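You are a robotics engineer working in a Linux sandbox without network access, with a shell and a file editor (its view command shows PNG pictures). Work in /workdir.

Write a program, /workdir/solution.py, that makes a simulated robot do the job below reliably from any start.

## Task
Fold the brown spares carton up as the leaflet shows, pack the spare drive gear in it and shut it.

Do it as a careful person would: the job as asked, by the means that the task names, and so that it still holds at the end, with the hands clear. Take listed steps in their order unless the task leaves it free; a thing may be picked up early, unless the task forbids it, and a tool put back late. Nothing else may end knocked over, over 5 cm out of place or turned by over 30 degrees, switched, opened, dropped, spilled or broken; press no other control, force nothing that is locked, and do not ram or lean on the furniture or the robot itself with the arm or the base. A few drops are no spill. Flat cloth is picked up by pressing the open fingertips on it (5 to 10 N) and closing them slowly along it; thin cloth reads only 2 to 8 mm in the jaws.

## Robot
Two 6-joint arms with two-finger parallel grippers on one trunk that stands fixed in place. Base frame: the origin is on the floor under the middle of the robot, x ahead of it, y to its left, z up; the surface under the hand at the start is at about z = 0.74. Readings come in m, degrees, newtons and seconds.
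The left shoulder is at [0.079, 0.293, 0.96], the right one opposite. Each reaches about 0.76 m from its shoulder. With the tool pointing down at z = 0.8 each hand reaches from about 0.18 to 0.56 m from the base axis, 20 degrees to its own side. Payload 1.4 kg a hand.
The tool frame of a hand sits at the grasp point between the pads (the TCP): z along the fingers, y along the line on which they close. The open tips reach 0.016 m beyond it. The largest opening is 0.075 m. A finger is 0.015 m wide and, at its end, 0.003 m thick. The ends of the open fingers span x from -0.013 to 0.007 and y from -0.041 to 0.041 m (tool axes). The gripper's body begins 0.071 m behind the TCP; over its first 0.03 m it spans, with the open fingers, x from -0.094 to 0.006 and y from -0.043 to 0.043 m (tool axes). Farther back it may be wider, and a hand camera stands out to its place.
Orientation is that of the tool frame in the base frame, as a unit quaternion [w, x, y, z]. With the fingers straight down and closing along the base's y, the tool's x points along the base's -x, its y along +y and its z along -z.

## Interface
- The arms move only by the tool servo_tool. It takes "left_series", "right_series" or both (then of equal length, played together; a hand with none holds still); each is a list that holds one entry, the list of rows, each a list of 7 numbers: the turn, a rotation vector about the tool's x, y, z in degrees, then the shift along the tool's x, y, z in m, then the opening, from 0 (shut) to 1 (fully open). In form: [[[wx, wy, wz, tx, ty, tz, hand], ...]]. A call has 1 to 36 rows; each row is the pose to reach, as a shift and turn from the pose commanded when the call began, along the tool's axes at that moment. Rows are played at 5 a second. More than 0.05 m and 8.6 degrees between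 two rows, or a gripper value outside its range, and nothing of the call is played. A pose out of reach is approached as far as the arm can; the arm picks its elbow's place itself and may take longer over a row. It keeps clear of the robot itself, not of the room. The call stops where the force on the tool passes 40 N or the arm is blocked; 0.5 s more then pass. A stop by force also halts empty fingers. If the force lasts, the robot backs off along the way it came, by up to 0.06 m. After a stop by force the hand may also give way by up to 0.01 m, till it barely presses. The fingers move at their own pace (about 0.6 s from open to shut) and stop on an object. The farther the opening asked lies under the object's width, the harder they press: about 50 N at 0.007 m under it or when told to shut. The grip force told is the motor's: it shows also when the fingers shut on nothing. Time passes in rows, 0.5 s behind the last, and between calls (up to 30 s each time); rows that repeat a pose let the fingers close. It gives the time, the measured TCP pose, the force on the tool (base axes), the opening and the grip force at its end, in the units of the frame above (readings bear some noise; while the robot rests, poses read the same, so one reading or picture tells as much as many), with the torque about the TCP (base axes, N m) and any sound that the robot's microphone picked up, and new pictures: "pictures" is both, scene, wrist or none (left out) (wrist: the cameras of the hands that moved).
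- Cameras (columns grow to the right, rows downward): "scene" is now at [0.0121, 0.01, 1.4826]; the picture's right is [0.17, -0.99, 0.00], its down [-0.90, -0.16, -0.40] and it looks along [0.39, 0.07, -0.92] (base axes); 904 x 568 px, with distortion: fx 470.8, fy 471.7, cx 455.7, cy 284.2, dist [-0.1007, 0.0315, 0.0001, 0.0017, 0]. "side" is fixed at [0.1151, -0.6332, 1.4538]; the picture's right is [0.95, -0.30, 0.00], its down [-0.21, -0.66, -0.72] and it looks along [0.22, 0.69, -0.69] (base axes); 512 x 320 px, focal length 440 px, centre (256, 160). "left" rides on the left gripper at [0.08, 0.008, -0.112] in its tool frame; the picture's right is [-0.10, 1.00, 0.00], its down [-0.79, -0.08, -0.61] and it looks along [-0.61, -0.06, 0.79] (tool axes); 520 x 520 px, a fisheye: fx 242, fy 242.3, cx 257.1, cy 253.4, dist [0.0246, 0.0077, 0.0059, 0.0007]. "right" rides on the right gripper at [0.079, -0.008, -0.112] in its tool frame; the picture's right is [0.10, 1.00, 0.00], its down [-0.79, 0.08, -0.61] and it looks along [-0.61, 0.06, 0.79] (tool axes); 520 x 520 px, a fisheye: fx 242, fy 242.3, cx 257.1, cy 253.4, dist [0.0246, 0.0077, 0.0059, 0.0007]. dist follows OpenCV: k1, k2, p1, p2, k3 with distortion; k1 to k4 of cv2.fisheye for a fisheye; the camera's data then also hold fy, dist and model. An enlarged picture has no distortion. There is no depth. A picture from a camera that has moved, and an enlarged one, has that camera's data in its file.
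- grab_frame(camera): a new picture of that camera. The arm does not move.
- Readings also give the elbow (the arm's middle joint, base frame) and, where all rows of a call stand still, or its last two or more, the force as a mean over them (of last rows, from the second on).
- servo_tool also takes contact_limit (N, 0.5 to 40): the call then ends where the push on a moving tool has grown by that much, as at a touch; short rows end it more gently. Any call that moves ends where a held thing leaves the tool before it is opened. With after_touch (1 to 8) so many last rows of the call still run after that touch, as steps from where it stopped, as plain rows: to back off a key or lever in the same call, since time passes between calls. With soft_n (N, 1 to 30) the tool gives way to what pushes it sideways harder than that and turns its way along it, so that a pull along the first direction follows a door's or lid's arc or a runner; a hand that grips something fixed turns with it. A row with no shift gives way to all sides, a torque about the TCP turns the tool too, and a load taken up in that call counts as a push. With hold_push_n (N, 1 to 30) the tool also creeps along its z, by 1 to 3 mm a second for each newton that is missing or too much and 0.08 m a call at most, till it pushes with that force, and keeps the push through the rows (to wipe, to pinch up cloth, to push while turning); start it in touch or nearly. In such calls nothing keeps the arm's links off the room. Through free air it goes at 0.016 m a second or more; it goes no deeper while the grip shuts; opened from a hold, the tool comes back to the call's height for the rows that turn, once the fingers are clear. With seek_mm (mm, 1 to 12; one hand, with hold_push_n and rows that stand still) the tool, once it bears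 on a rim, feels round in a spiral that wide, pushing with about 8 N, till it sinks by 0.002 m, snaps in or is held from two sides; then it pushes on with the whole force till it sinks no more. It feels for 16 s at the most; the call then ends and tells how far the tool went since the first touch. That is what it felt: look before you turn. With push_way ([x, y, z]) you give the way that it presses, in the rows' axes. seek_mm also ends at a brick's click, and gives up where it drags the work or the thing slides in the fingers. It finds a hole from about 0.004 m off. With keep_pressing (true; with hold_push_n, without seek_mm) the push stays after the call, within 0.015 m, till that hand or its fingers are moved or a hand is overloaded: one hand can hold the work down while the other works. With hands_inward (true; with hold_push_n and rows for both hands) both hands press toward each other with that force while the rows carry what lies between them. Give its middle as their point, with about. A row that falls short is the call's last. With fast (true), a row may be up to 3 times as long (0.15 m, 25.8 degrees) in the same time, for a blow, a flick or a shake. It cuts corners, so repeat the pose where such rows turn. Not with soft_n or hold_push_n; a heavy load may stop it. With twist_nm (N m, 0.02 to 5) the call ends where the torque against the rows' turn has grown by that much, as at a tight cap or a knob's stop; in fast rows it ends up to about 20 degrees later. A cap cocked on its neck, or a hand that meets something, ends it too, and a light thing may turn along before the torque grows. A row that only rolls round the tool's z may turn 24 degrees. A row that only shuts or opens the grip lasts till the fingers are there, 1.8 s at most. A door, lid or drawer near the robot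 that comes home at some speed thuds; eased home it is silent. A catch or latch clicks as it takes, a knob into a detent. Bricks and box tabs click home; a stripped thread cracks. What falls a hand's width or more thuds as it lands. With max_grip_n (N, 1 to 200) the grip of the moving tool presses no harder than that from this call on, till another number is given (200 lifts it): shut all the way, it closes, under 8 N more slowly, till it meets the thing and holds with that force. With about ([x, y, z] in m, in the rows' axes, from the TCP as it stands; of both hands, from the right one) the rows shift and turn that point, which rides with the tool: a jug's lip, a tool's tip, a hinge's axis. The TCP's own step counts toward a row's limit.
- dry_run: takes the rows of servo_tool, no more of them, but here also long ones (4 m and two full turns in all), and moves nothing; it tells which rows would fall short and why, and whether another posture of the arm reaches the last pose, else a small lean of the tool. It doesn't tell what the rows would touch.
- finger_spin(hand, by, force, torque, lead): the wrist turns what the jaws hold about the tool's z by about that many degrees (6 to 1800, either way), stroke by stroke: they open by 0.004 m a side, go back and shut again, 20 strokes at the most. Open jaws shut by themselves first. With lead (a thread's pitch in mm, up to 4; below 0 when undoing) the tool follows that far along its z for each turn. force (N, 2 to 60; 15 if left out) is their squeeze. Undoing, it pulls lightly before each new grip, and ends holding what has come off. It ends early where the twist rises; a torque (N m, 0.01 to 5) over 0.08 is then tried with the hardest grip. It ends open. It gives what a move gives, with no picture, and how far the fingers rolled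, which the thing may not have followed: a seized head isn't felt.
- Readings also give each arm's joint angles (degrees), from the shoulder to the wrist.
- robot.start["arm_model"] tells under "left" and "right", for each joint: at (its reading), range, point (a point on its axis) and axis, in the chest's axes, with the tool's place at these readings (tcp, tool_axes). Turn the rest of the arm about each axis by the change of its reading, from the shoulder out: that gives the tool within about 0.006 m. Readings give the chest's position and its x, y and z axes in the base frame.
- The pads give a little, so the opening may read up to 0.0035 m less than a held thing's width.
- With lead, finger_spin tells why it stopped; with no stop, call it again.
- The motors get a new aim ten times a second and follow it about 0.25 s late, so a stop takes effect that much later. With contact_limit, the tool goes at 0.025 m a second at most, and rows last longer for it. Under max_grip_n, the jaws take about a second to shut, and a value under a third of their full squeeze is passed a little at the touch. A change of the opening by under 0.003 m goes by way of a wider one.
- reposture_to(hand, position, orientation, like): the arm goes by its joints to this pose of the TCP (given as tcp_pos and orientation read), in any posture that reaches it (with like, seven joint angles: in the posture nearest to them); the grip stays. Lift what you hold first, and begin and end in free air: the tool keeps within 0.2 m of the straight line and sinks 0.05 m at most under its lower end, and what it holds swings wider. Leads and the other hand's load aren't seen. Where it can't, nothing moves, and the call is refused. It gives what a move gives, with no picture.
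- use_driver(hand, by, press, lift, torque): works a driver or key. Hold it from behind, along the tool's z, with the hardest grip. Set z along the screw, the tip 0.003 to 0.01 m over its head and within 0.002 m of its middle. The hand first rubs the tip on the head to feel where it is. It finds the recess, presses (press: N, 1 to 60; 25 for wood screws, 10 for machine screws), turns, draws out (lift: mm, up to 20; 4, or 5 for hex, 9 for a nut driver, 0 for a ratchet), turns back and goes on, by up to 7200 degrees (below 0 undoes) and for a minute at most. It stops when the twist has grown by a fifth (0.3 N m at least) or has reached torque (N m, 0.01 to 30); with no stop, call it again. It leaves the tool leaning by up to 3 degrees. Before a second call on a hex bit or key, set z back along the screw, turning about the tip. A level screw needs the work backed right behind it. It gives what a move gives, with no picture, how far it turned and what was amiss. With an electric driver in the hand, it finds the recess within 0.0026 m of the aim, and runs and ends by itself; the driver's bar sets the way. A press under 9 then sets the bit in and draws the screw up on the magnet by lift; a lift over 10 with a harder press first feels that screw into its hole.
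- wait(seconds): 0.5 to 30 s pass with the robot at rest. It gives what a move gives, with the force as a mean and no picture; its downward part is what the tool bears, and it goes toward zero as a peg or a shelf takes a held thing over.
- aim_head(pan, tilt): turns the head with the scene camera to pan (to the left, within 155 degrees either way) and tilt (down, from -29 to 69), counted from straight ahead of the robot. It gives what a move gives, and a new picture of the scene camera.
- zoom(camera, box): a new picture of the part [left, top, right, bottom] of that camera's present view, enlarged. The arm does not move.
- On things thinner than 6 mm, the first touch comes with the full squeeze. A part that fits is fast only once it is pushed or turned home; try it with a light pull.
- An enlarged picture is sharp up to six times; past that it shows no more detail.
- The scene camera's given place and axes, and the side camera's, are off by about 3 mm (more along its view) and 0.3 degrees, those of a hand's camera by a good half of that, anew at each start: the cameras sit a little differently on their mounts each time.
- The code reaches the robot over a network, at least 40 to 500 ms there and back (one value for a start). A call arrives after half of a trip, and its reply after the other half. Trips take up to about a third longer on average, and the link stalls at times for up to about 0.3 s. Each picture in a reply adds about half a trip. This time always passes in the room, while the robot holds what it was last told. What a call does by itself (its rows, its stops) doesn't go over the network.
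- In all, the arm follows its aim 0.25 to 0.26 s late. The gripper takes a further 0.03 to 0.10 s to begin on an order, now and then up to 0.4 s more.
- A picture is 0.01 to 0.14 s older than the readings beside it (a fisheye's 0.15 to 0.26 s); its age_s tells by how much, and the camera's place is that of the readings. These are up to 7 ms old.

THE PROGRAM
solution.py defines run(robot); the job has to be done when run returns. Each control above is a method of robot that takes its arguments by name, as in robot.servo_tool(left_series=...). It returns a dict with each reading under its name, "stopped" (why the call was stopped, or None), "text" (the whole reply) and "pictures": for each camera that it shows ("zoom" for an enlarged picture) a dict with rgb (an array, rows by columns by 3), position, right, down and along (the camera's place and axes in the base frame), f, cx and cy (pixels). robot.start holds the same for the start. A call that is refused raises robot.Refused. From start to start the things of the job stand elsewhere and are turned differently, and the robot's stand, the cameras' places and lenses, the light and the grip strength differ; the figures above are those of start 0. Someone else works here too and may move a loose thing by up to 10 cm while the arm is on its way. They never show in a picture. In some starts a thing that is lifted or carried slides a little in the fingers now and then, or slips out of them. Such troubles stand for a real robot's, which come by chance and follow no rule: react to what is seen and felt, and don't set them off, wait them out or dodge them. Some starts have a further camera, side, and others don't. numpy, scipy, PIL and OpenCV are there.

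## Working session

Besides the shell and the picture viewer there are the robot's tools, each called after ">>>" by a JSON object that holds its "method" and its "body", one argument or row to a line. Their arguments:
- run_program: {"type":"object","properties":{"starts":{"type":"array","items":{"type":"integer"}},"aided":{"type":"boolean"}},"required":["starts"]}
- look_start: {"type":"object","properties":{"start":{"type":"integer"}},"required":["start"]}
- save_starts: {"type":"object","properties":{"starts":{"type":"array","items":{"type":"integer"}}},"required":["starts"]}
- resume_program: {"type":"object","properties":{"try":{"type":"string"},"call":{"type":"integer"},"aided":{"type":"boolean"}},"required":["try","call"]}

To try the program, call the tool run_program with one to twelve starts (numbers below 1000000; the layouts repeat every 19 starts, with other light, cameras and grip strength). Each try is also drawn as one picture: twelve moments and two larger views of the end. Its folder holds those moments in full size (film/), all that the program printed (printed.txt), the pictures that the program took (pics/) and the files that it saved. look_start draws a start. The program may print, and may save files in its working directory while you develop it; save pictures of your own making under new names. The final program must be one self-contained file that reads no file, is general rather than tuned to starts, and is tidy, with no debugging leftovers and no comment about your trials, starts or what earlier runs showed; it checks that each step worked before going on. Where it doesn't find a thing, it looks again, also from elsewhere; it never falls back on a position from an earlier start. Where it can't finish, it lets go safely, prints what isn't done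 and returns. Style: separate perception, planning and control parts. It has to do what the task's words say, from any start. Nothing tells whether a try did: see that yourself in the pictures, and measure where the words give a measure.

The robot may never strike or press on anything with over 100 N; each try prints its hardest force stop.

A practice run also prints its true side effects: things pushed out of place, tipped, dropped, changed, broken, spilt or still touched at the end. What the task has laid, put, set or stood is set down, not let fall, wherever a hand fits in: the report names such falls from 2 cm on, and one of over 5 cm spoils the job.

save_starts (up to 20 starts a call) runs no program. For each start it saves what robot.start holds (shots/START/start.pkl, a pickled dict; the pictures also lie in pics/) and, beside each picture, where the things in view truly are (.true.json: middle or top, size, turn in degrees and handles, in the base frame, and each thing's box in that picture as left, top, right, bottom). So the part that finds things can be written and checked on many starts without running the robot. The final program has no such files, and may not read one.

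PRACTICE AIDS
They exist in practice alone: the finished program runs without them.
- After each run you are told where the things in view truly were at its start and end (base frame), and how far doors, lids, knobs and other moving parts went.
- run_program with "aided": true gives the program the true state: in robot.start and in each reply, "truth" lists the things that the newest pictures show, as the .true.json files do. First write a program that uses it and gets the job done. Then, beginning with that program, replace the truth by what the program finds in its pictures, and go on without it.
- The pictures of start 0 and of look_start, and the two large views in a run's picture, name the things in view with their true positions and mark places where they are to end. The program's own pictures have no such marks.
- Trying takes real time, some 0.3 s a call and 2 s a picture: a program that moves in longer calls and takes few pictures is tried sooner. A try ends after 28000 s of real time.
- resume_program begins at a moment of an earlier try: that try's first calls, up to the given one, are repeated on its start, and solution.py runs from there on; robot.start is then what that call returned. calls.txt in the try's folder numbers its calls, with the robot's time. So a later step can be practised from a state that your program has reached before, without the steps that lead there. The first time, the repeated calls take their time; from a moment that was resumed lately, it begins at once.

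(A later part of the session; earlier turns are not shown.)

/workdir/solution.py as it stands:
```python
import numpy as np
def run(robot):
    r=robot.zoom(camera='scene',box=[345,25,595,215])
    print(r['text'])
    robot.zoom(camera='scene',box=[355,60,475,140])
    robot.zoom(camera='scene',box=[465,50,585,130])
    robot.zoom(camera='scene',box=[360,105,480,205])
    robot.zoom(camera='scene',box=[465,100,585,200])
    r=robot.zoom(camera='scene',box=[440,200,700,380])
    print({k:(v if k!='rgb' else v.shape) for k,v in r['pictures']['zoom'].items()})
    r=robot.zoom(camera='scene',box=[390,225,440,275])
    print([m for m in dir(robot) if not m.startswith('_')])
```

View /workdir/pics/leaf.png

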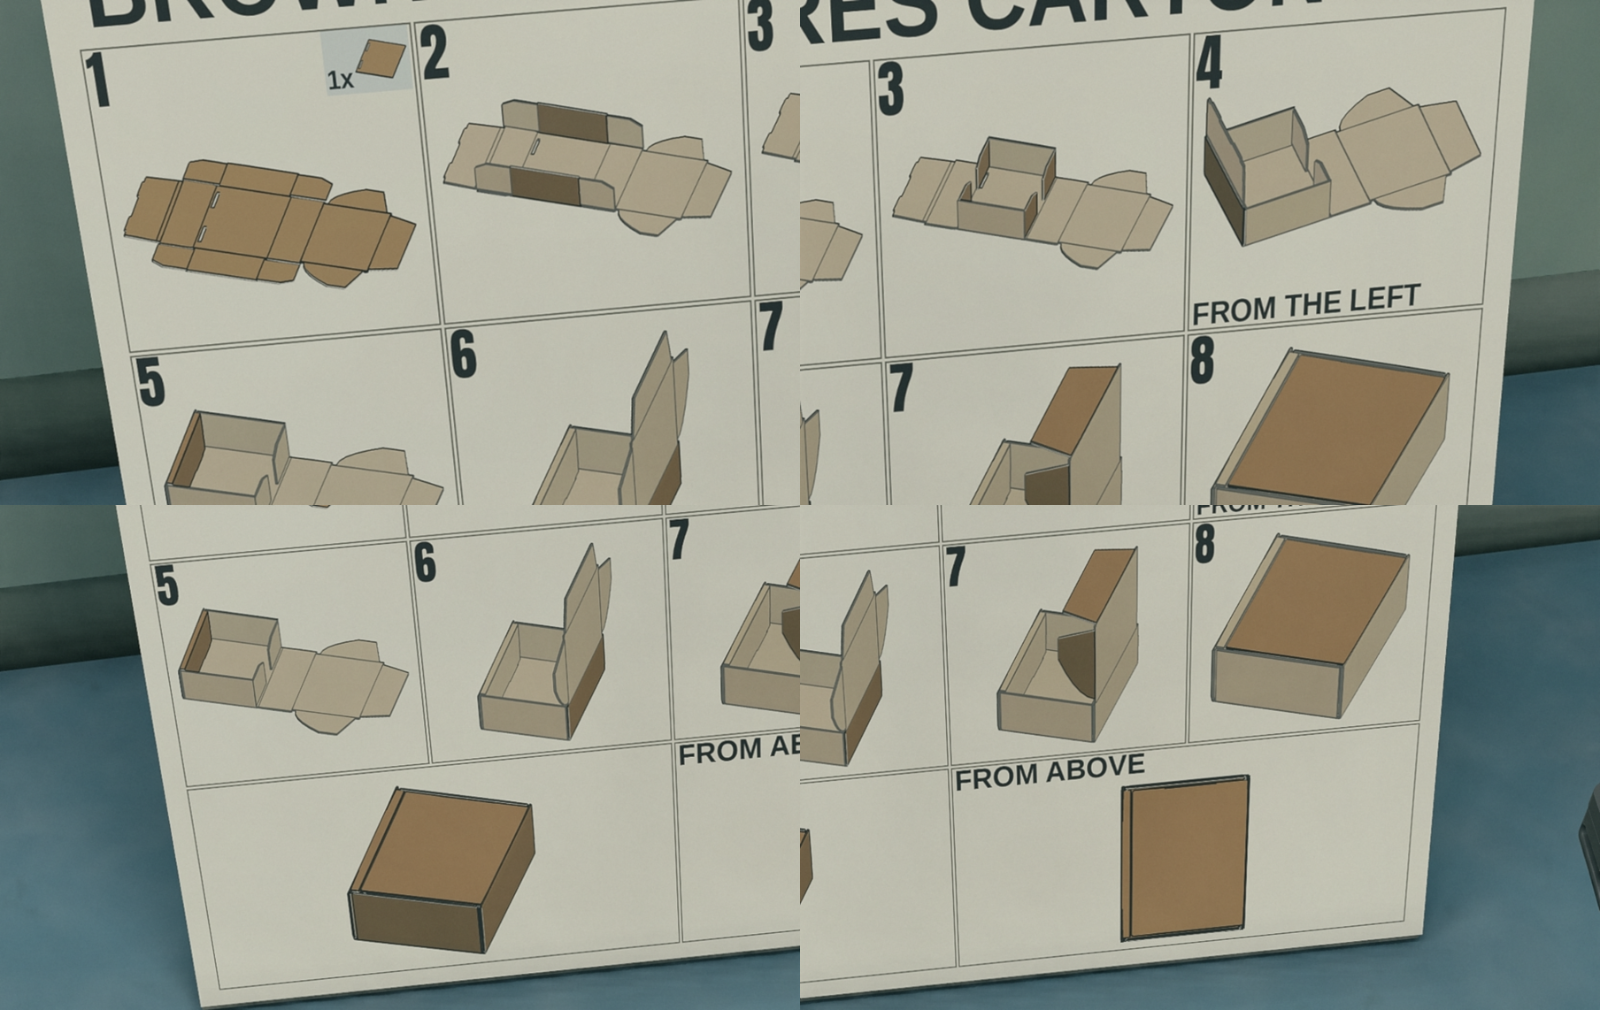

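View /workdir/runs/002_start3/pics/006_zoom.png

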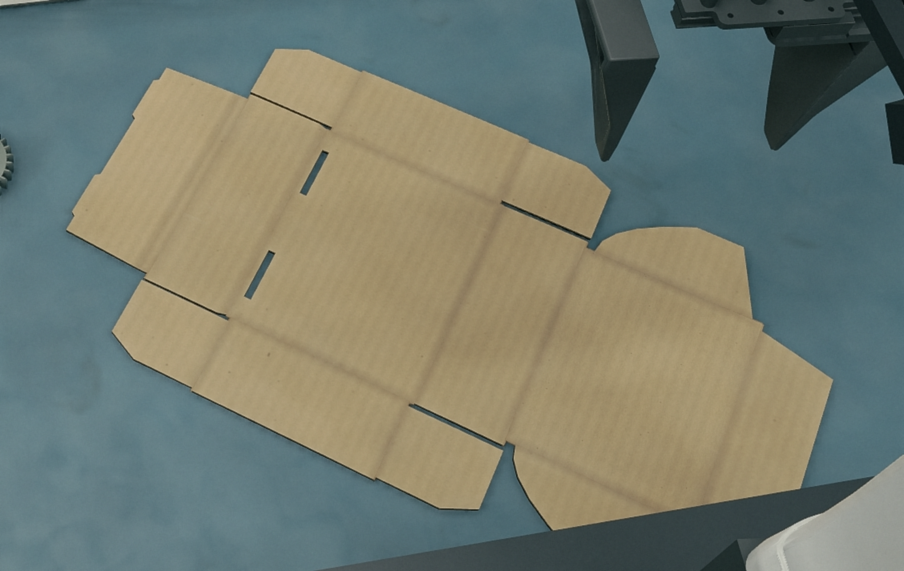

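```bash
cd /workdir; cat > geo.py <<'E'
import pickle, json, numpy as np, cv2, collections
acc=collections.defaultdict(list)
for s in range(19):
    T={}
    for c in ['scene','left','right','side']:
        for t in json.load(open(f'shots/{s}/pics/000_{c}.true.json'))['things']: T[t['name']]=t
    c=T['brown spares carton']
    o=np.array(c['centre'][:2])
    d=np.array(T['brown spares carton lid']['centre'][:2])-np.array(T['brown spares carton front wall']['centre'][:2]); d/=np.linalg.norm(d)
    R=np.array([[d[1],-d[0]],d])
    for n,t in T.items():
        if 'pivot' in t:
            acc[n].append(np.r_[R@(t['centre'][:2]-o),R@(t['pivot'][:2]-o),R@(t['handles'][0][:2]-o) if 'handles' in t else (0,0), R@t['axis'][:2]/1000])
np.set_printoptions(precision=1,suppress=True,linewidth=200)
for n,v in acc.items(): print(n[20:].ljust(18),len(v),np.mean(v,0)*1000)
cam=json.load(open('runs/002_start3/pics/006_zoom.json')); im=cv2.imread('runs/002_start3/pics/006_zoom.png')
S=3.0
xs=np.arange(-150,150,1/S); ys=np.arange(-200,300,1/S)
Y,X=np.meshgrid(ys,xs)
a=np.radians(142)
P=np.stack([.375+(X*np.cos(a)-Y*np.sin(a))/1000,-.249+(X*np.sin(a)+Y*np.cos(a))/1000,0*X+.743],-1)-cam['position']
u=cam['f']*(P@cam['right'])/(P@cam['along'])+cam['cx']; v=cam['f']*(P@cam['down'])/(P@cam['along'])+cam['cy']
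o=cv2.remap(im,u.astype('f'),v.astype('f'),cv2.INTER_CUBIC)
for y in range(-200,300,20):
    cv2.line(o,(int((y+200)*S),0),(int((y+200)*S),12),(0,0,255)); cv2.putText(o,str(y),(int((y+200)*S)-10,26),0,.4,(0,0,255))
for x in range(-140,150,20):
    cv2.line(o,(0,int((x+150)*S)),(12,int((x+150)*S)),(0,0,255)); cv2.putText(o,str(x),(14,int((x+150)*S)+4),0,.4,(0,0,255))
cv2.imwrite('pics/rect.png',o)
E
python3 geo.py; python3 -c "import mujoco" ; pip list 2>/dev/null | head -50; which gcc g++ cc clang
```

```text
left front ear     15 [-103.8  -87.6 -104.8  -58.1  -93.1 -110.3   -1.     0. ]
back wall          19 [ 0.  89.2  0.  61.5  0.   0.   1.  -0. ]
left side          19 [-104.1   -0.   -76.5   -0.1    0.     0.     0.     1. ]
right back ear     19 [104.1  87.5 104.8  58.2  99.8 110.3   1.   -0. ]
right side         18 [104.2   0.1  76.4  -0.    0.    0.   -0.   -1. ]
lid                19 [  0.1 173.4   0.1 116.6   0.    0.    1.   -0. ]
wall top           19 [   0.1 -120.2    0.  -116.6    0.     0.    -1.     0. ]
inner wall         14 [   0.  -150.6   -0.1 -123.4    0.  -169.6   -1.     0. ]
front wall         19 [  0.1 -89.2   0.  -61.5   0.    0.   -1.    0. ]
right lid wing     17 [ 92.  176.   72.  173.4 110.9 189.8  -0.   -1. ]
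left back ear      18 [-103.9   87.6 -104.8   58.2  -93.2  110.2    1.    -0. ]
left lid wing      19 [ -92.1  176.   -72.1  173.4 -111.   189.8    0.     1. ]
right front ear    19 [ 103.9  -87.7  104.9  -58.2   99.8 -110.4   -1.     0. ]
lid flap           13 [ -0.1 252.4  -0.2 229.6  -0.1 268.5   1.   -0. ]which: no gcc in (/usr/local/sbin:/usr/local/bin:/usr/sbin:/usr/bin:/sbin:/bin)
which: no g++ in (/usr/local/sbin:/usr/local/bin:/usr/sbin:/usr/bin:/sbin:/bin)
which: no cc in (/usr/local/sbin:/usr/local/bin:/usr/sbin:/usr/bin:/sbin:/bin)
which: no clang in (/usr/local/sbin:/usr/local/bin:/usr/sbin:/usr/bin:/sbin:/bin)
```

View /workdir/pics/rect.png

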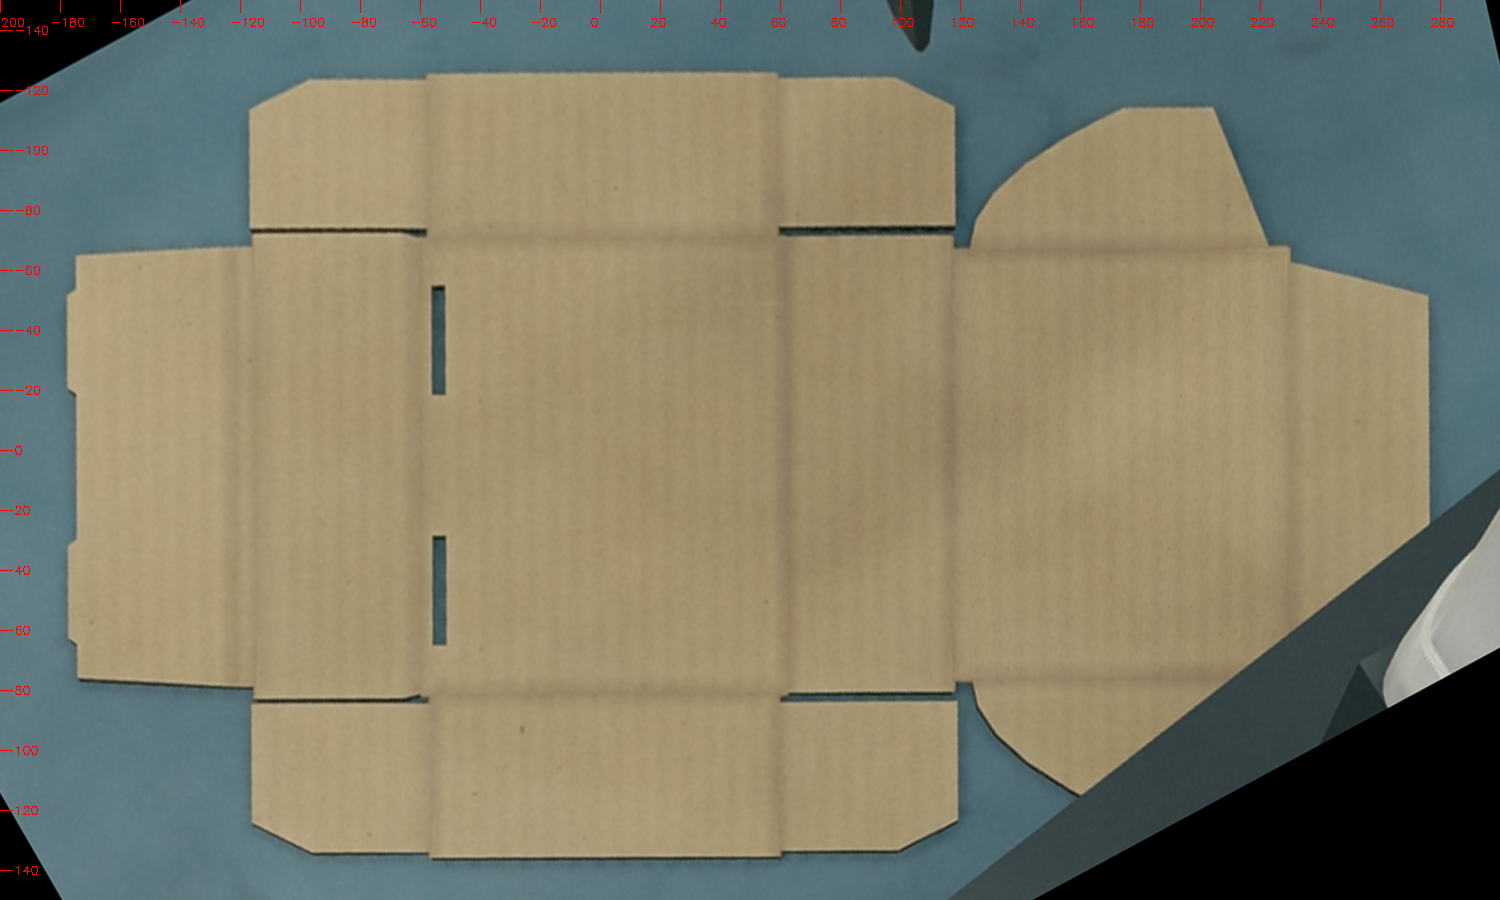

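```bash
cd /workdir; python3 -V; python3 - <<'E'
import importlib
for m in ['mujoco','matplotlib','numba','torch','sklearn','skimage','shapely','trimesh']:
    try:
        x=importlib.import_module(m); print(m,getattr(x,'__version__','?'))
    except Exception as e: print(m,'NO',e)
E
```

```text
Python 3.13.15
mujoco 3.10.0
matplotlib NO No module named 'matplotlib'
numba NO No module named 'numba'
torch NO No module named 'torch'
sklearn NO No module named 'sklearn'
skimage NO No module named 'skimage'
shapely NO No module named 'shapely'
trimesh NO No module named 'trimesh'
```

```bash
mkdir -p /workdir/dev; cd /workdir; cat > dev/lib0.py <<'E'
import numpy as np, pickle
from scipy.spatial.transform import Rotation as Rot, Slerp
np.set_printoptions(precision=4,suppress=True,linewidth=200)
def rot(axis,deg):
    a=np.array(axis,float); return Rot.from_rotvec(a/np.linalg.norm(a)*np.radians(deg)).as_matrix()
def qmat(q): return Rot.from_quat([q[1],q[2],q[3],q[0]]).as_matrix()
DOWN=np.diag([-1.,1,-1])
X,Y,Z=np.eye(3)
class Bot:
    def __init__(s,robot,cmd=None):
        s.r=robot; s.last=robot.start; s.log=[]
        s.cmd=cmd or {h:[np.array(s.last[h+'_tcp_pos']),qmat(s.last[h+'_orientation']),s.last[h+'_width']/.075] for h in('left','right')}
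    def pos(s,h): return np.array(s.last[h+'_tcp_pos'])
    def ori(s,h): return qmat(s.last[h+'_orientation'])
    def dense(s,h,way,step,turn):
        p,R,g=s.cmd[h]; out=[]
        for p1,R1,g1 in way:
            p1=p if p1 is None else np.array(p1,float); R1=R if R1 is None else R1; g1=g if g1 is None else g1
            v=Rot.from_matrix(R.T@R1).as_rotvec()
            n=max(1,int(np.ceil(np.linalg.norm(p1-p)/step-1e-6)),int(np.ceil(np.degrees(np.linalg.norm(v))/turn-1e-6)))
            out+=[(p+(p1-p)*i/n,R@Rot.from_rotvec(v*i/n).as_matrix(),g1) for i in range(1,n+1)]
            p,R,g=p1,R1,g1
        return out
    def go(s,step=.03,turn=8,hold=0,**kw):
        ways={h:s.dense(h,kw.pop(h),step,turn) for h in('left','right') if h in kw}
        n=max(map(len,ways.values()))+hold
        for w in ways.values(): w+=[w[-1]]*(n-len(w))
        i=0
        while i<n:
            args={}; 
            for h,w in ways.items():
                p0,R0,_=s.cmd[h]; rows=[]
                for p,R,g in w[i:i+36]:
                    v=np.degrees(Rot.from_matrix(R0.T@R).as_rotvec())
                    if np.linalg.norm(v)>150: break
                    rows.append([*map(float,v),*map(float,R0.T@(p-p0)),float(np.clip(g,0,1))])
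                args[h+'_series']=rows
            m=min(map(len,args.values()))
            r=s.r.servo_tool(**{k:[v[:m]] for k,v in args.items()},**kw); s.last=r; i+=m
            for h,w in ways.items(): s.cmd[h]=list(w[i-1])
            if r['stopped']:
                print('STOP',r['stopped'])
                for h in ways: s.cmd[h][:2]=s.pos(h),s.ori(h)
                break
        return r
    def show(s,tag,*hs):
        for h in hs or('left','right'):
            e=np.degrees(Rot.from_matrix(s.ori(h)@s.cmd[h][1].T).as_rotvec())
            print(tag,h,'pos',s.pos(h),'off',np.round((s.pos(h)-s.cmd[h][0])*1000,1),np.round(e,1),'F',s.last[h+'_force'],'w',s.last[h+'_width'])
    def zoom_at(s,p,size,cam='scene'):
        c=s.cam[cam]; d=np.array(p)-c['position']; z=d@c['along']; x,y=d@c['right']/z,d@c['down']/z
        k=c.get('dist',[0,0]); r2=x*x+y*y; f=1+k[0]*r2+k[1]*r2*r2
        u,v=c['f']*x*f+c['cx'],c['f']*y*f+c['cy']; w=size/z*c['f']/2; H,W=c['rgb'].shape[:2]; hh=w*H/W
        u=np.clip(u,w,W-w); v=np.clip(v,hh,H-hh)
        return s.r.zoom(camera=cam,box=[int(u-w),int(v-hh),int(u+w),int(v+hh)])
E
cat > dev/e1.py <<'E'
def run(robot):
    b=Bot(robot); b.cam=dict(robot.start['pictures'])
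    print([t['name'] for t in robot.start['truth']][:3] if isinstance(robot.start['truth'],list) else robot.start['truth'].keys())
    r=b.go(right=[([.33,-.12,.95],None,1)],pictures='both'); print(r['text']); print(r.keys()); b.show('a')
    rows=[[0,0,0,0,0,.1,1],[0,0,0,-.6,0,.1,1]]
    print(robot.dry_run(right_series=[rows])['text'])
    # hand level, pointing left
    Rh=np.array([[0,0,1.],[-1,0,0],[0,-1,0]]).T
    Rh=np.column_stack([Z,X,Y])   # x up, y fwd, z left
    Rh=rot(X,80)@DOWN
    for tag,R,g in[('side',rot(X,80)@DOWN,1),('side shut',rot(X,80)@DOWN,0),('top',rot(X,80)@DOWN@rot(Z,-90),1),('top',rot(X,80)@DOWN@rot(Z,-90),0),('bot',rot(X,80)@DOWN@rot(Z,90),1)]:
        r=b.go(right=[([.33,.05,1.0],R,g)],hold=3); b.show(tag,'right'); print(r['right_joint angles'])
        b.zoom_at(b.pos('right')-.08*b.ori('right')[:,2],.33)
        robot.grab_frame(camera='right')
E
cat dev/lib0.py dev/e1.py > solution.py
```

```text
(no output)
```

>>> {"method": "run_program", "body": {
  "starts": [9],
  "aided": true
}}

```text
start 9: the program ran to its end; ended at 26 s after 18 calls; force stops 0; side effects: none; picture: runs/003_start9/film.png
truly, at the start (base frame, m): brown spares carton middle [0.338, -0.097, 0.741], turned -171.0 degrees; spare drive gear middle [0.392, 0.14, 0.759], turned -127.0 degrees; brown spares carton inside top [0.338, -0.099, 0.743], turned -171.0 degrees; brown spares carton back wall middle [0.352, -0.185, 0.741], turned to -0.0 degrees (shut 90.0, open 0.0); brown spares carton lid middle [0.365, -0.268, 0.741], turned to -0.0 degrees (shut 90.0, open 0.0); brown spares carton right back ear middle [0.249, -0.2, 0.741], turned to 0.0 degrees (shut 90.0, open 0.0); brown spares carton right lid wing middle [0.275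, -0.285, 0.741], turned to 0.0 degrees (shut 90.0, open 0.0); brown spares carton left back ear middle [0.454, -0.167, 0.741], turned to 0.0 degrees (shut 90.0, open 0.0); brown spares carton left lid wing middle [0.457, -0.256, 0.741], turned to 0.0 degrees (shut 90.0, open 0.0); brown spares carton right side middle [0.235, -0.114, 0.741], turned to -0.0 degrees (shut 90.0, open 0.0); brown spares carton lid flap middle [0.378, -0.346, 0.741], turned to -0.0 degrees (shut 90.0, open 0.0); brown spares carton left side middle [0.44, -0.08, 0.741], turned to -0.0 degrees (shut 90.0, open 0.0); brown spares carton front wall middle [0.323, -0.009, 0.741], turned to -0.0 degrees (shut 90.0, open 0.0); brown spares carton right front ear middle [0.221, -0.027, 0.741], turned to -0.0 degrees (shut 90.0, open 0.0); brown spares carton wall top middle [0.318, 0.022, 0.741], turned to -0.0 degrees (shut 90.0, open 0.0); brown spares carton left front ear middle [0.426, 0.006, 0.741], turned to -0.0 degrees (shut 90.0, open 0.0)
truly, at the end (base frame, m): brown spares carton middle [0.338, -0.097, 0.741], turned -171.0 degrees; spare drive gear middle [0.392, 0.14, 0.759], turned -127.0 degrees; brown spares carton inside top [0.338, -0.099, 0.743], turned -171.0 degrees; brown spares carton inner wall middle [0.313, 0.052, 0.741], turned to -0.0 degrees (shut 90.0, open 0.0); brown spares carton wall top middle [0.318, 0.022, 0.741], turned to -0.0 degrees (shut 90.0, open 0.0); brown spares carton front wall middle [0.323, -0.009, 0.741], turned to -0.0 degrees (shut 90.0, open 0.0); brown spares carton left front ear middle [0.426, 0.006, 0.741], turned to -0.0 degrees (shut 90.0, open 0.0); brown spares carton right front ear middle [0.221, -0.027, 0.741], turned to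 -0.0 degrees (shut 90.0, open 0.0); brown spares carton left side middle [0.44, -0.08, 0.741], turned to -0.0 degrees (shut 90.0, open 0.0); brown spares carton right side middle [0.235, -0.114, 0.741], turned to -0.0 degrees (shut 90.0, open 0.0); brown spares carton back wall middle [0.352, -0.185, 0.741], turned to -0.0 degrees (shut 90.0, open 0.0); brown spares carton left back ear middle [0.454, -0.167, 0.741], turned to 0.0 degrees (shut 90.0, open 0.0); brown spares carton right back ear middle [0.249, -0.2, 0.741], turned to 0.0 degrees (shut 90.0, open 0.0); brown spares carton lid middle [0.365, -0.268, 0.741], turned to -0.0 degrees (shut 90.0, open 0.0); brown spares carton left lid wing middle [0.457, -0.256, 0.741], turned to 0.0 degrees (shut 90.0, open 0.0); pinion shaft middle [0.435, 0.867, 0.78], turned -90.0 degrees
truly, parts that move: brown spares carton back wall turns from 90 (shut) to 0 (open) degrees: -0 at the start, -0 to -0 on the way, -0 at the end; brown spares carton lid turns from 90 (shut) to 0 (open) degrees: -0 at the start, -0 to -0 on the way, -0 at the end; brown spares carton right back ear turns from 90 (shut) to 0 (open) degrees: 0 at the start, 0 to 0 on the way, 0 at the end; brown spares carton right lid wing turns from 90 (shut) to 0 (open) degrees: 0 at the start, 0 to 0 on the way, 0 at the end; brown spares carton left back ear turns from 90 (shut) to 0 (open) degrees: 0 at the start, 0 to 0 on the way, 0 at the end; brown spares carton left lid wing turns from 90 (shut) to 0 (open) degrees: 0 at the start, 0 to 0 on the way, 0 at the end; brown spares carton right side turns from 90 (shut) to 0 (open) degrees: -0 at the start, -0 to -0 on the way, -0 at the end; brown spares carton lid flap turns from 90 (shut) to 0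 (open) degrees: -0 at the start, -0 to -0 on the way, -0 at the end
['brown spares carton', 'spare drive gear', 'brown spares carton inside']
clock: 1.4
left_tcp_pos: [0.3507, 0.4946, 0.9511]
left_orientation: [0.001, -0.002, 1.0, 0.005]
left_force: [-0.5, 0.0, 0.3]
left_ft_torque: [-0.01, 0.02, 0.0]
left_width: 0.075
left_grasp_force: 0.0
left_joint angles: [-30.0, 25.5, 0.0, 79.8, 74.4, 90.5, -29.8]
left_elbow: [0.176, 0.367, 1.198]
right_tcp_pos: [0.3303, -0.1193, 0.9495]
right_orientation: [0.002, -0.003, 1.0, 0.003]
right_force: [-3.7, -2.7, -0.5]
right_ft_torque: [0.02, 0.01, 0.04]
right_width: 0.075
right_grasp_force: 0.1
right_joint angles: [29.8, 19.8, 0.0, 88.1, 71.7, 89.7, 29.5]
right_elbow: [0.155, -0.2461, 1.2081]
right joints allow a turn about the tool's z of: [90.0, -150.0]
chest position: [-0.0002, -0.0, 0.96]
chest axes: [[1.0, 0.0, 0.0], [0.0, 1.0, 0.0], [0.0, 0.0, 1.0]]
head pan, tilt: [-15.4, 63.5]
dict_keys(['stopped', 'text', 'clock', 'left_tcp_pos', 'left_orientation', 'left_force', 'left_ft_torque', 'left_width', 'left_grasp_force', 'left_joint angles', 'left_elbow', 'right_tcp_pos', 'right_orientation', 'right_force', 'right_ft_torque', 'right_width', 'right_grasp_force', 'right_joint angles', 'right_elbow', "right joints allow a turn about the tool's z of", 'chest position', 'chest axes', 'head pan, tilt', 'truth', 'pictures'])
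a left pos [0.3507 0.4946 0.9511] off [0.  0.2 0. ] [0. 0. 0.] F [-0.5, 0.0, 0.3] w 0.075
a right pos [ 0.3303 -0.1193  0.9495] off [ 0.3  0.7 -0.5] [ 0.1 -0.1  0.2] F [-3.7, -2.7, -0.5] w 0.075
right hand would fall short: row 2 (row 2: joint 4 at its end (1 is at the shoulder); short by 0.426 m and 0.0 degrees; no clear posture reaches the last pose from here)
side right pos [0.3294 0.0497 1.0004] off [-0.6 -0.3  0.4] [-0.3 -0.2 -0.3] F [-1.3, -0.4, 0.7] w 0.075
[30.7, 17.0, 0.0, 125.6, -33.2, 32.6, 73.4]
side shut right pos [0.3289 0.0496 1.0002] off [-1.1 -0.4  0.2] [-0.1  0.2 -0. ] F [-1.6, -1.0, 0.6] w 0.0
[30.7, 17.1, 0.0, 125.5, -33.3, 32.2, 73.6]
top right pos [0.3302 0.0496 0.9995] off [ 0.2 -0.4 -0.5] [0.  0.5 0.1] F [0.4, 1.2, -2.3] w 0.075
[35.5, 5.6, 0.0, 129.1, -27.7, 36.6, -13.3]
top right pos [0.3301 0.0496 1.0003] off [ 0.1 -0.4  0.3] [-0.1  0.2 -0. ] F [-0.4, 0.5, -0.5] w 0.0
[35.6, 5.4, 0.0, 129.0, -27.4, 36.8, -13.6]
bot right pos [0.3307 0.048  0.9995] off [ 0.7 -2.  -0.5] [ -1.2 -42.3   8.8] F [0.7, 0.8, -1.2] w 0.0748
[30.6, 19.1, 0.0, 130.1, -36.8, 31.8, 117.7]
```

```bash
cd /workdir; ls runs/003_start9/pics | grep png; python3 -c "
import cv2,numpy as np,glob
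z=sorted(glob.glob('runs/003_start9/pics/*zoom.png'))
a=[cv2.imread(f) for f in z[:4]]
a=[np.clip(255*(x/255.)**.6,0,255).astype('uint8') for x in a]
cv2.imwrite('pics/g.png',np.vstack([np.hstack(a[:2]),np.hstack(a[2:])]))"
```

```text
000_left.png
000_right.png
000_scene.png
000_side.png
001_right.png
001_scene.png
004_zoom.png
005_right.png
008_zoom.png
009_right.png
012_zoom.png
013_right.png
015_zoom.png
016_right.png
020_zoom.png
021_right.png
```

View /workdir/pics/g.png

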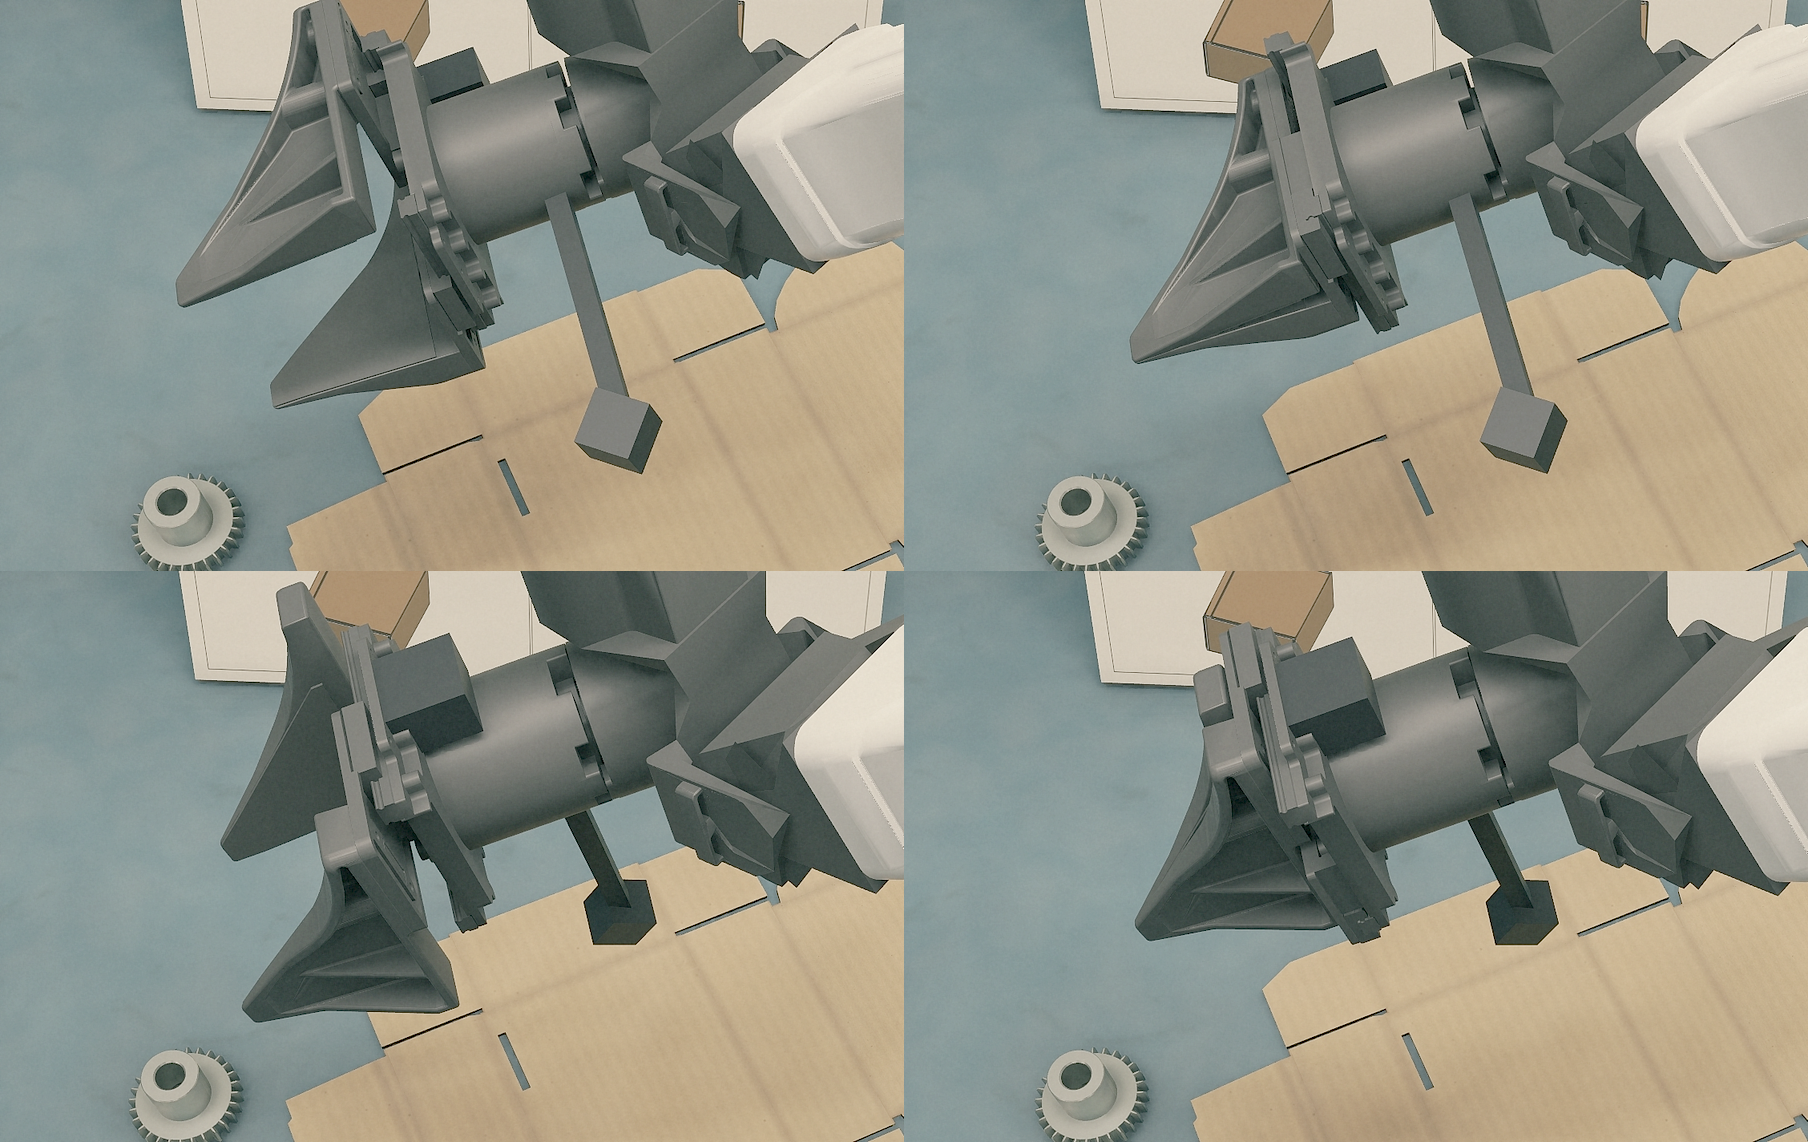

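```bash
cd /workdir; cat >> dev/lib0.py <<'E'
SHORT={'left front ear':'LFE','right front ear':'RFE','left back ear':'LBE','right back ear':'RBE','left side':'LS','right side':'RS','front wall':'FW','wall top':'WT','inner wall':'IW','back wall':'BW','lid':'LID','lid flap':'FL','left lid wing':'LW','right lid wing':'RW'}
def truth(r):
    T={t['name']:t for t in r.get('truth',[])}; c=T.get('brown spares carton')
    s=f"{c['centre']} {c['yaw']} t{c['tilt']}" if c else '?'
    return s+' '+' '.join(f"{v}={T['brown spares carton '+k]['now']:.0f}" for k,v in SHORT.items() if 'brown spares carton '+k in T and abs(T['brown spares carton '+k]['now'])>.5)
class Frame:
    def __init__(s,r):
        c=[t for t in r['truth'] if t['name']=='brown spares carton'][0]
        s.R=rot(Z,c['yaw']); s.o=np.array([*c['centre'][:2],.74])
    def p(s,x,y,z): return s.o+s.R@np.array([x,y,z])/1000
    def inv(s,p): return np.round(s.R.T@(p-s.o)*1000,1)
E
cat > dev/e2.py <<'E'
def run(robot):
    b=Bot(robot); b.cam=dict(robot.start['pictures']); C=Frame(robot.start)
    # profile views
    cam=b.cam['scene']['position']; p=np.array([.33,.0,1.0]); v=p-cam; v/=np.linalg.norm(v)
    z=Y-v*(Y@v); z/=np.linalg.norm(z)
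    b.go(left=[([.3,.35,1.0],None,0)])
    for R,g in[(np.column_stack([np.cross(v,z),v,z]),0),(np.column_stack([v,np.cross(z,v),z]),.5)]:
        r=b.go(right=[(p,R,g)],hold=3); b.show('v','right'); print(r['right_joint angles'])
        b.zoom_at(b.pos('right')-.06*b.ori('right')[:,2],.3)
        pickle.dump((b.pos('right'),b.ori('right')),open(f'pose{g}.pkl','wb'))
    # right hand holds the floor
    Rr=rot(X,25)@C.R@np.diag([1.,-1,-1])@rot(Z,-60)
    b.go(right=[(C.p(0,35,100),Rr,0),(C.p(0,35,40),Rr,0)],hold=1); b.show('pre','right')
    for z in(30,22,18,14,10,6,2):
        b.go(right=[(C.p(0,35,z),Rr,0)],hold=1); b.show(z,'right')
    # left hand: outer pad against the far side's edge
    Rl=C.R@rot(Y,-8)@np.diag([1.,-1,-1])@rot(Z,90)
    print(Rl)
    tip=np.array([-.003,.0375,.016]); 
    if (C.R.T@Rl@tip)[0]>0: tip[1]*=-1
    def at(x,y,z): return C.p(x,y,z)-Rl@tip
    r=b.go(left=[(at(-145,-30,100),Rl,1),(at(-145,-30,20),Rl,1)],hold=1); b.show('pre','left'); print(r['left_joint angles'])
    for z in(8,4,0,-4):
        b.go(left=[(at(-145,-30,z),Rl,1)],hold=1); b.show(z,'left')
    b.zoom_at(C.p(-80,0,20),.3)
    for x in(-135,-130,-125,-120):
        r=b.go(left=[(at(x,-30,-2),Rl,1)],hold=1); b.show(x,'left'); print(truth(r))
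    b.zoom_at(C.p(-80,0,20),.3)
    for a in(10,20,30,45,60,75,90):
        r=b.go(left=[(at(-76.5-45*np.cos(np.radians(a)),-30,45*np.sin(np.radians(a))),Rl,1)],hold=1,step=.005); b.show(a,'left'); print(truth(r))
        if a in(30,90): print(truth(b.zoom_at(C.p(-80,0,20),.3)))
E
cat dev/lib0.py dev/e2.py > solution.py
```

```text
(no output)
```

>>> {"method": "run_program", "body": {
  "starts": [9],
  "aided": true
}}

```text
start 9: the program ran to its end; ended at 48 s after 34 calls; force stops 0; side effects: none; picture: runs/004_start9/film.png
truly, at the start (base frame, m): brown spares carton middle [0.338, -0.097, 0.741], turned -171.0 degrees; spare drive gear middle [0.392, 0.14, 0.759], turned -127.0 degrees; brown spares carton inside top [0.338, -0.099, 0.743], turned -171.0 degrees; brown spares carton back wall middle [0.352, -0.185, 0.741], turned to -0.0 degrees (shut 90.0, open 0.0); brown spares carton lid middle [0.365, -0.268, 0.741], turned to -0.0 degrees (shut 90.0, open 0.0); brown spares carton right back ear middle [0.249, -0.2, 0.741], turned to 0.0 degrees (shut 90.0, open 0.0); brown spares carton right lid wing middle [0.275, -0.285, 0.741], turned to 0.0 degrees (shut 90.0, open 0.0); brown spares carton left back ear middle [0.454, -0.167, 0.741], turned to 0.0 degrees (shut 90.0, open 0.0); brown spares carton left lid wing middle [0.457, -0.256, 0.741], turned to 0.0 degrees (shut 90.0, open 0.0); brown spares carton right side middle [0.235, -0.114, 0.741], turned to -0.0 degrees (shut 90.0, open 0.0); brown spares carton lid flap middle [0.378, -0.346, 0.741], turned to -0.0 degrees (shut 90.0, open 0.0); brown spares carton left side middle [0.44, -0.08, 0.741], turned to -0.0 degrees (shut 90.0, open 0.0); brown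 spares carton front wall middle [0.323, -0.009, 0.741], turned to -0.0 degrees (shut 90.0, open 0.0); brown spares carton right front ear middle [0.221, -0.027, 0.741], turned to -0.0 degrees (shut 90.0, open 0.0); brown spares carton wall top middle [0.318, 0.022, 0.741], turned to -0.0 degrees (shut 90.0, open 0.0); brown spares carton left front ear middle [0.426, 0.006, 0.741], turned to -0.0 degrees (shut 90.0, open 0.0)
truly, at the end (base frame, m): brown spares carton middle [0.338, -0.097, 0.741], turned -171.0 degrees; spare drive gear middle [0.392, 0.14, 0.759], turned -127.0 degrees; brown spares carton inside top [0.338, -0.099, 0.743], turned -171.0 degrees; brown spares carton front wall middle [0.323, -0.009, 0.741], turned to -0.0 degrees (shut 90.0, open 0.0); brown spares carton wall top middle [0.318, 0.022, 0.741], turned to -0.0 degrees (shut 90.0, open 0.0); brown spares carton inner wall middle [0.313, 0.052, 0.741], turned to -0.0 degrees (shut 90.0, open 0.0); brown spares carton left front ear middle [0.426, 0.006, 0.741], turned to -0.0 degrees (shut 90.0, open 0.0); brown spares carton back wall middle [0.352, -0.185, 0.741], turned to -0.0 degrees (shut 90.0, open 0.0); brown spares carton left side middle [0.44, -0.08, 0.741], turned to -0.0 degrees (shut 90.0, open 0.0); brown spares carton right back ear middle [0.249, -0.2, 0.741], turned to 0.0 degrees (shut 90.0, open 0.0); brown spares carton right front ear middle [0.221, -0.027, 0.741], turned to -0.0 degrees (shut 90.0, open 0.0); brown spares carton right side middle [0.235, -0.114, 0.741], turned to -0.0 degrees (shut 90.0, open 0.0); brown spares carton lid middle [0.365, -0.268, 0.741], turned to -0.0 degrees (shut 90.0, open 0.0); brown spares carton left back ear middle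 [0.454, -0.167, 0.741], turned to 0.0 degrees (shut 90.0, open 0.0); brown spares carton right lid wing middle [0.275, -0.285, 0.741], turned to 0.0 degrees (shut 90.0, open 0.0); brown spares carton left lid wing middle [0.457, -0.256, 0.741], turned to 0.0 degrees (shut 90.0, open 0.0)
truly, parts that move: brown spares carton back wall turns from 90 (shut) to 0 (open) degrees: -0 at the start, -0 to -0 on the way, -0 at the end; brown spares carton lid turns from 90 (shut) to 0 (open) degrees: -0 at the start, -0 to -0 on the way, -0 at the end; brown spares carton right back ear turns from 90 (shut) to 0 (open) degrees: 0 at the start, 0 to 0 on the way, 0 at the end; brown spares carton right lid wing turns from 90 (shut) to 0 (open) degrees: 0 at the start, 0 to 0 on the way, 0 at the end; brown spares carton left back ear turns from 90 (shut) to 0 (open) degrees: 0 at the start, 0 to 0 on the way, 0 at the end; brown spares carton left lid wing turns from 90 (shut) to 0 (open) degrees: 0 at the start, 0 to 0 on the way, 0 at the end; brown spares carton right side turns from 90 (shut) to 0 (open) degrees: -0 at the start, -0 to -0 on the way, -0 at the end; brown spares carton lid flap turns from 90 (shut) to 0 (open) degrees: -0 at the start, -0 to -0 on the way, -0 at the end
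29.1 188.6] [ 34.3 -58.2 162. ] F [-0.6, 0.2, 1.1] w 0.0
6 right pos [ 0.3279 -0.1593  0.9364] off [-15.6 -27.7 190.4] [ 34.5 -58.4 162. ] F [1.4, 0.2, 0.5] w 0.0
2 right pos [ 0.3277 -0.1572  0.9338] off [-15.8 -25.6 191.8] [ 34.7 -58.7 162.5] F [-2.5, -1.0, -0.4] w 0.0
[[-0.1564  0.9781 -0.1375]
 [ 0.9877  0.1549 -0.0218]
 [ 0.     -0.1392 -0.9903]]
pre left pos [0.4128 0.0288 0.8885] off [-28.8  76.  107.4] [ 1.2 -1.4 15.7] F [-5.7, 3.6, -1.0] w 0.075
[38.2, 60.5, 0.0, 34.9, 88.2, 84.7, -27.1]
8 left pos [0.4115 0.0295 0.875 ] off [-30.1  76.7 105.9] [ 1.5 -1.1 15.8] F [4.8, -4.0, 0.0] w 0.075
4 left pos [0.4121 0.0301 0.8714] off [-29.5  77.3 106.3] [ 1.5 -1.1 15.8] F [4.5, -3.0, 0.9] w 0.075
0 left pos [0.4128 0.0304 0.8677] off [-28.8  77.6 106.6] [ 1.5 -1.1 15.8] F [-7.1, 5.9, -1.1] w 0.075
-4 left pos [0.4124 0.0304 0.8624] off [-29.2  77.6 105.3] [ 1.6 -1.1 15.8] F [3.3, -2.6, 0.3] w 0.075
-135 left pos [0.4034 0.0279 0.863 ] off [-28.3  76.6 103.9] [ 1.6 -1.1 15.5] F [4.8, -2.4, 1.0] w 0.075
[0.338, -0.097, 0.741] -171.0 t0 
-130 left pos [0.4003 0.0252 0.8633] off [-26.5  74.7 104.2] [ 1.5 -1.1 15.5] F [3.0, -2.1, -0.1] w 0.075
[0.338, -0.097, 0.741] -171.0 t0 
-125 left pos [0.395  0.0236 0.8636] off [-26.8  73.9 104.5] [ 1.6 -1.1 15.5] F [-1.9, 1.4, -1.6] w 0.075
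[0.338, -0.097, 0.741] -171.0 t0 
-120 left pos [0.3908 0.0215 0.8629] off [-26.1  72.6 103.8] [ 1.5 -1.2 15.6] F [1.6, -0.2, -1.0] w 0.075
[0.338, -0.097, 0.741] -171.0 t0 
10 left pos [0.3914 0.0203 0.8735] off [-26.3  71.3 104.6] [ 1.3 -1.4 15.6] F [-1.1, 1.9, -0.7] w 0.075
[0.338, -0.097, 0.741] -171.0 t0 
20 left pos [0.3896 0.0196 0.8809] off [-26.1  70.9 104.4] [ 1.3 -1.4 15.6] F [-0.7, 1.7, -1.4] w 0.075
[0.338, -0.097, 0.741] -171.0 t0 
30 left pos [0.3857 0.0186 0.8877] off [-26.7  70.4 104.1] [ 1.5 -1.2 15.6] F [4.2, -2.7, 0.4] w 0.075
[0.338, -0.097, 0.741] -171.0 t0 
[0.338, -0.097, 0.741] -171.0 t0 
45 left pos [0.3801 0.0151 0.8971] off [-25.2  68.  104.2] [ 1.4 -1.3 15.6] F [-0.1, 0.4, 0.0] w 0.075
[0.338, -0.097, 0.741] -171.0 t0 
60 left pos [0.3711 0.0114 0.9037] off [-25.   65.8 103.7] [ 1.6 -1.3 15.5] F [3.6, -3.1, 0.2] w 0.075
[0.338, -0.097, 0.741] -171.0 t0 
75 left pos [0.3615 0.0063 0.9082] off [-23.9  62.4 103.7] [ 1.6 -1.5 15.5] F [3.4, -2.5, 0.7] w 0.075
[0.338, -0.097, 0.741] -171.0 t0 
90 left pos [0.3546 0.0044 0.9087] off [-19.3  62.3 102.6] [ 1.6 -1.3 15.5] F [4.0, -2.8, 0.3] w 0.075
[0.338, -0.097, 0.741] -171.0 t0 
[0.338, -0.097, 0.741] -171.0 t0
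```

```bash
cd /workdir; head -12 runs/004_start9/printed.txt; ls runs/004_start9 runs/004_start9/film; cat > prof.py <<'E'
import cv2,numpy as np,glob,json,pickle
z=sorted(glob.glob('runs/004_start9/pics/*zoom.png'))
out=[]
for f,pk,ax in[(z[0],'pose0.pkl',0),(z[1],'pose0.5.pkl',1)]:
    cam=json.load(open(f[:-3]+'json')); im=cv2.imread(f)
    p,R=pickle.load(open(glob.glob('runs/004_start9/**/'+pk,recursive=True)[0],'rb'))
    S=3.5; a=np.arange(-110,110,1/S); b=np.arange(-200,40,1/S); B,A=np.meshgrid(b,a)
    P=p+(A[...,None]*R[:,ax]+B[...,None]*R[:,2])/1000-cam['position']
    u=cam['f']*(P@cam['right'])/(P@cam['along'])+cam['cx']; v=cam['f']*(P@cam['down'])/(P@cam['along'])+cam['cy']
    o=cv2.remap(im,u.astype('f'),v.astype('f'),cv2.INTER_CUBIC); o=np.clip(255*(o/255.)**.6,0,255).astype('uint8')
    for y in range(-200,40,20):
        for x in range(-100,110,20): cv2.circle(o,(int((y+200)*S),int((x+110)*S)),1,(0,0,255),-1)
        cv2.putText(o,str(y),(int((y+200)*S)-10,16),0,.4,(0,0,255))
    for x in range(-100,110,20): cv2.putText(o,str(x),(800,int((x+110)*S)+4),0,.4,(0,0,255))
    out.append(o)
cv2.imwrite('pics/g.png',np.hstack(out))
E
python3 prof.py
```

```text
v right pos [ 0.3333 -0.1649  0.9491] off [   3.3 -164.9  -50.9] [-24.8 -85.6  82. ] F [-1.0, 0.7, 0.8] w 0.0
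[12.6, 30.9, 0.0, 81.1, 87.3, 73.0, 34.4]
v right pos [ 0.3324 -0.1663  0.9507] off [   2.4 -166.3  -49.3] [-21.4 -88.1  83.4] F [1.4, 0.2, 0.1] w 0.038
[10.1, 18.5, 0.0, 95.5, 87.1, 73.7, 117.9]
pre right pos [ 0.334  -0.1671  0.9521] off [ -9.5 -35.5 172.1] [ 33.5 -57.  162. ] F [3.5, 0.7, 1.6] w 0.0
30 right pos [ 0.3312 -0.1634  0.9449] off [-12.3 -31.8 174.9] [ 33.9 -57.7 162.2] F [1.4, -0.3, 1.0] w 0.0
22 right pos [ 0.3311 -0.1634  0.9449] off [-12.4 -31.8 182.9] [ 33.9 -57.7 162.2] F [0.9, 0.2, 1.0] w 0.0
18 right pos [ 0.3302 -0.1617  0.9418] off [-13.3 -30.1 183.8] [ 34.  -57.7 162.4] F [1.6, 0.3, 0.5] w 0.0
14 right pos [ 0.3291 -0.1607  0.9386] off [-14.4 -29.1 184.6] [ 34.3 -58.2 162. ] F [0.5, 0.2, 0.0] w 0.0
10 right pos [ 0.3291 -0.1607  0.9386] off [-14.4 -29.1 188.6] [ 34.3 -58.2 162. ] F [-0.6, 0.2, 1.1] w 0.0
6 right pos [ 0.3279 -0.1593  0.9364] off [-15.6 -27.7 190.4] [ 34.5 -58.4 162. ] F [1.4, 0.2, 0.5] w 0.0
2 right pos [ 0.3277 -0.1572  0.9338] off [-15.8 -25.6 191.8] [ 34.7 -58.7 162.5] F [-2.5, -1.0, -0.4] w 0.0
runs/004_start9:
calls.txt
film
film.png
pics
pose0.5.pkl
pose0.pkl
printed.txt
solution.py

runs/004_start9/film:
00_0s.png
01_5s.png
02_11s.png
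03_11s.png
04_16s.png
05_24s.png
06_29s.png
07_35s.png
08_40s.png
09_40s.png
10_46s.png
11_48s.png
```

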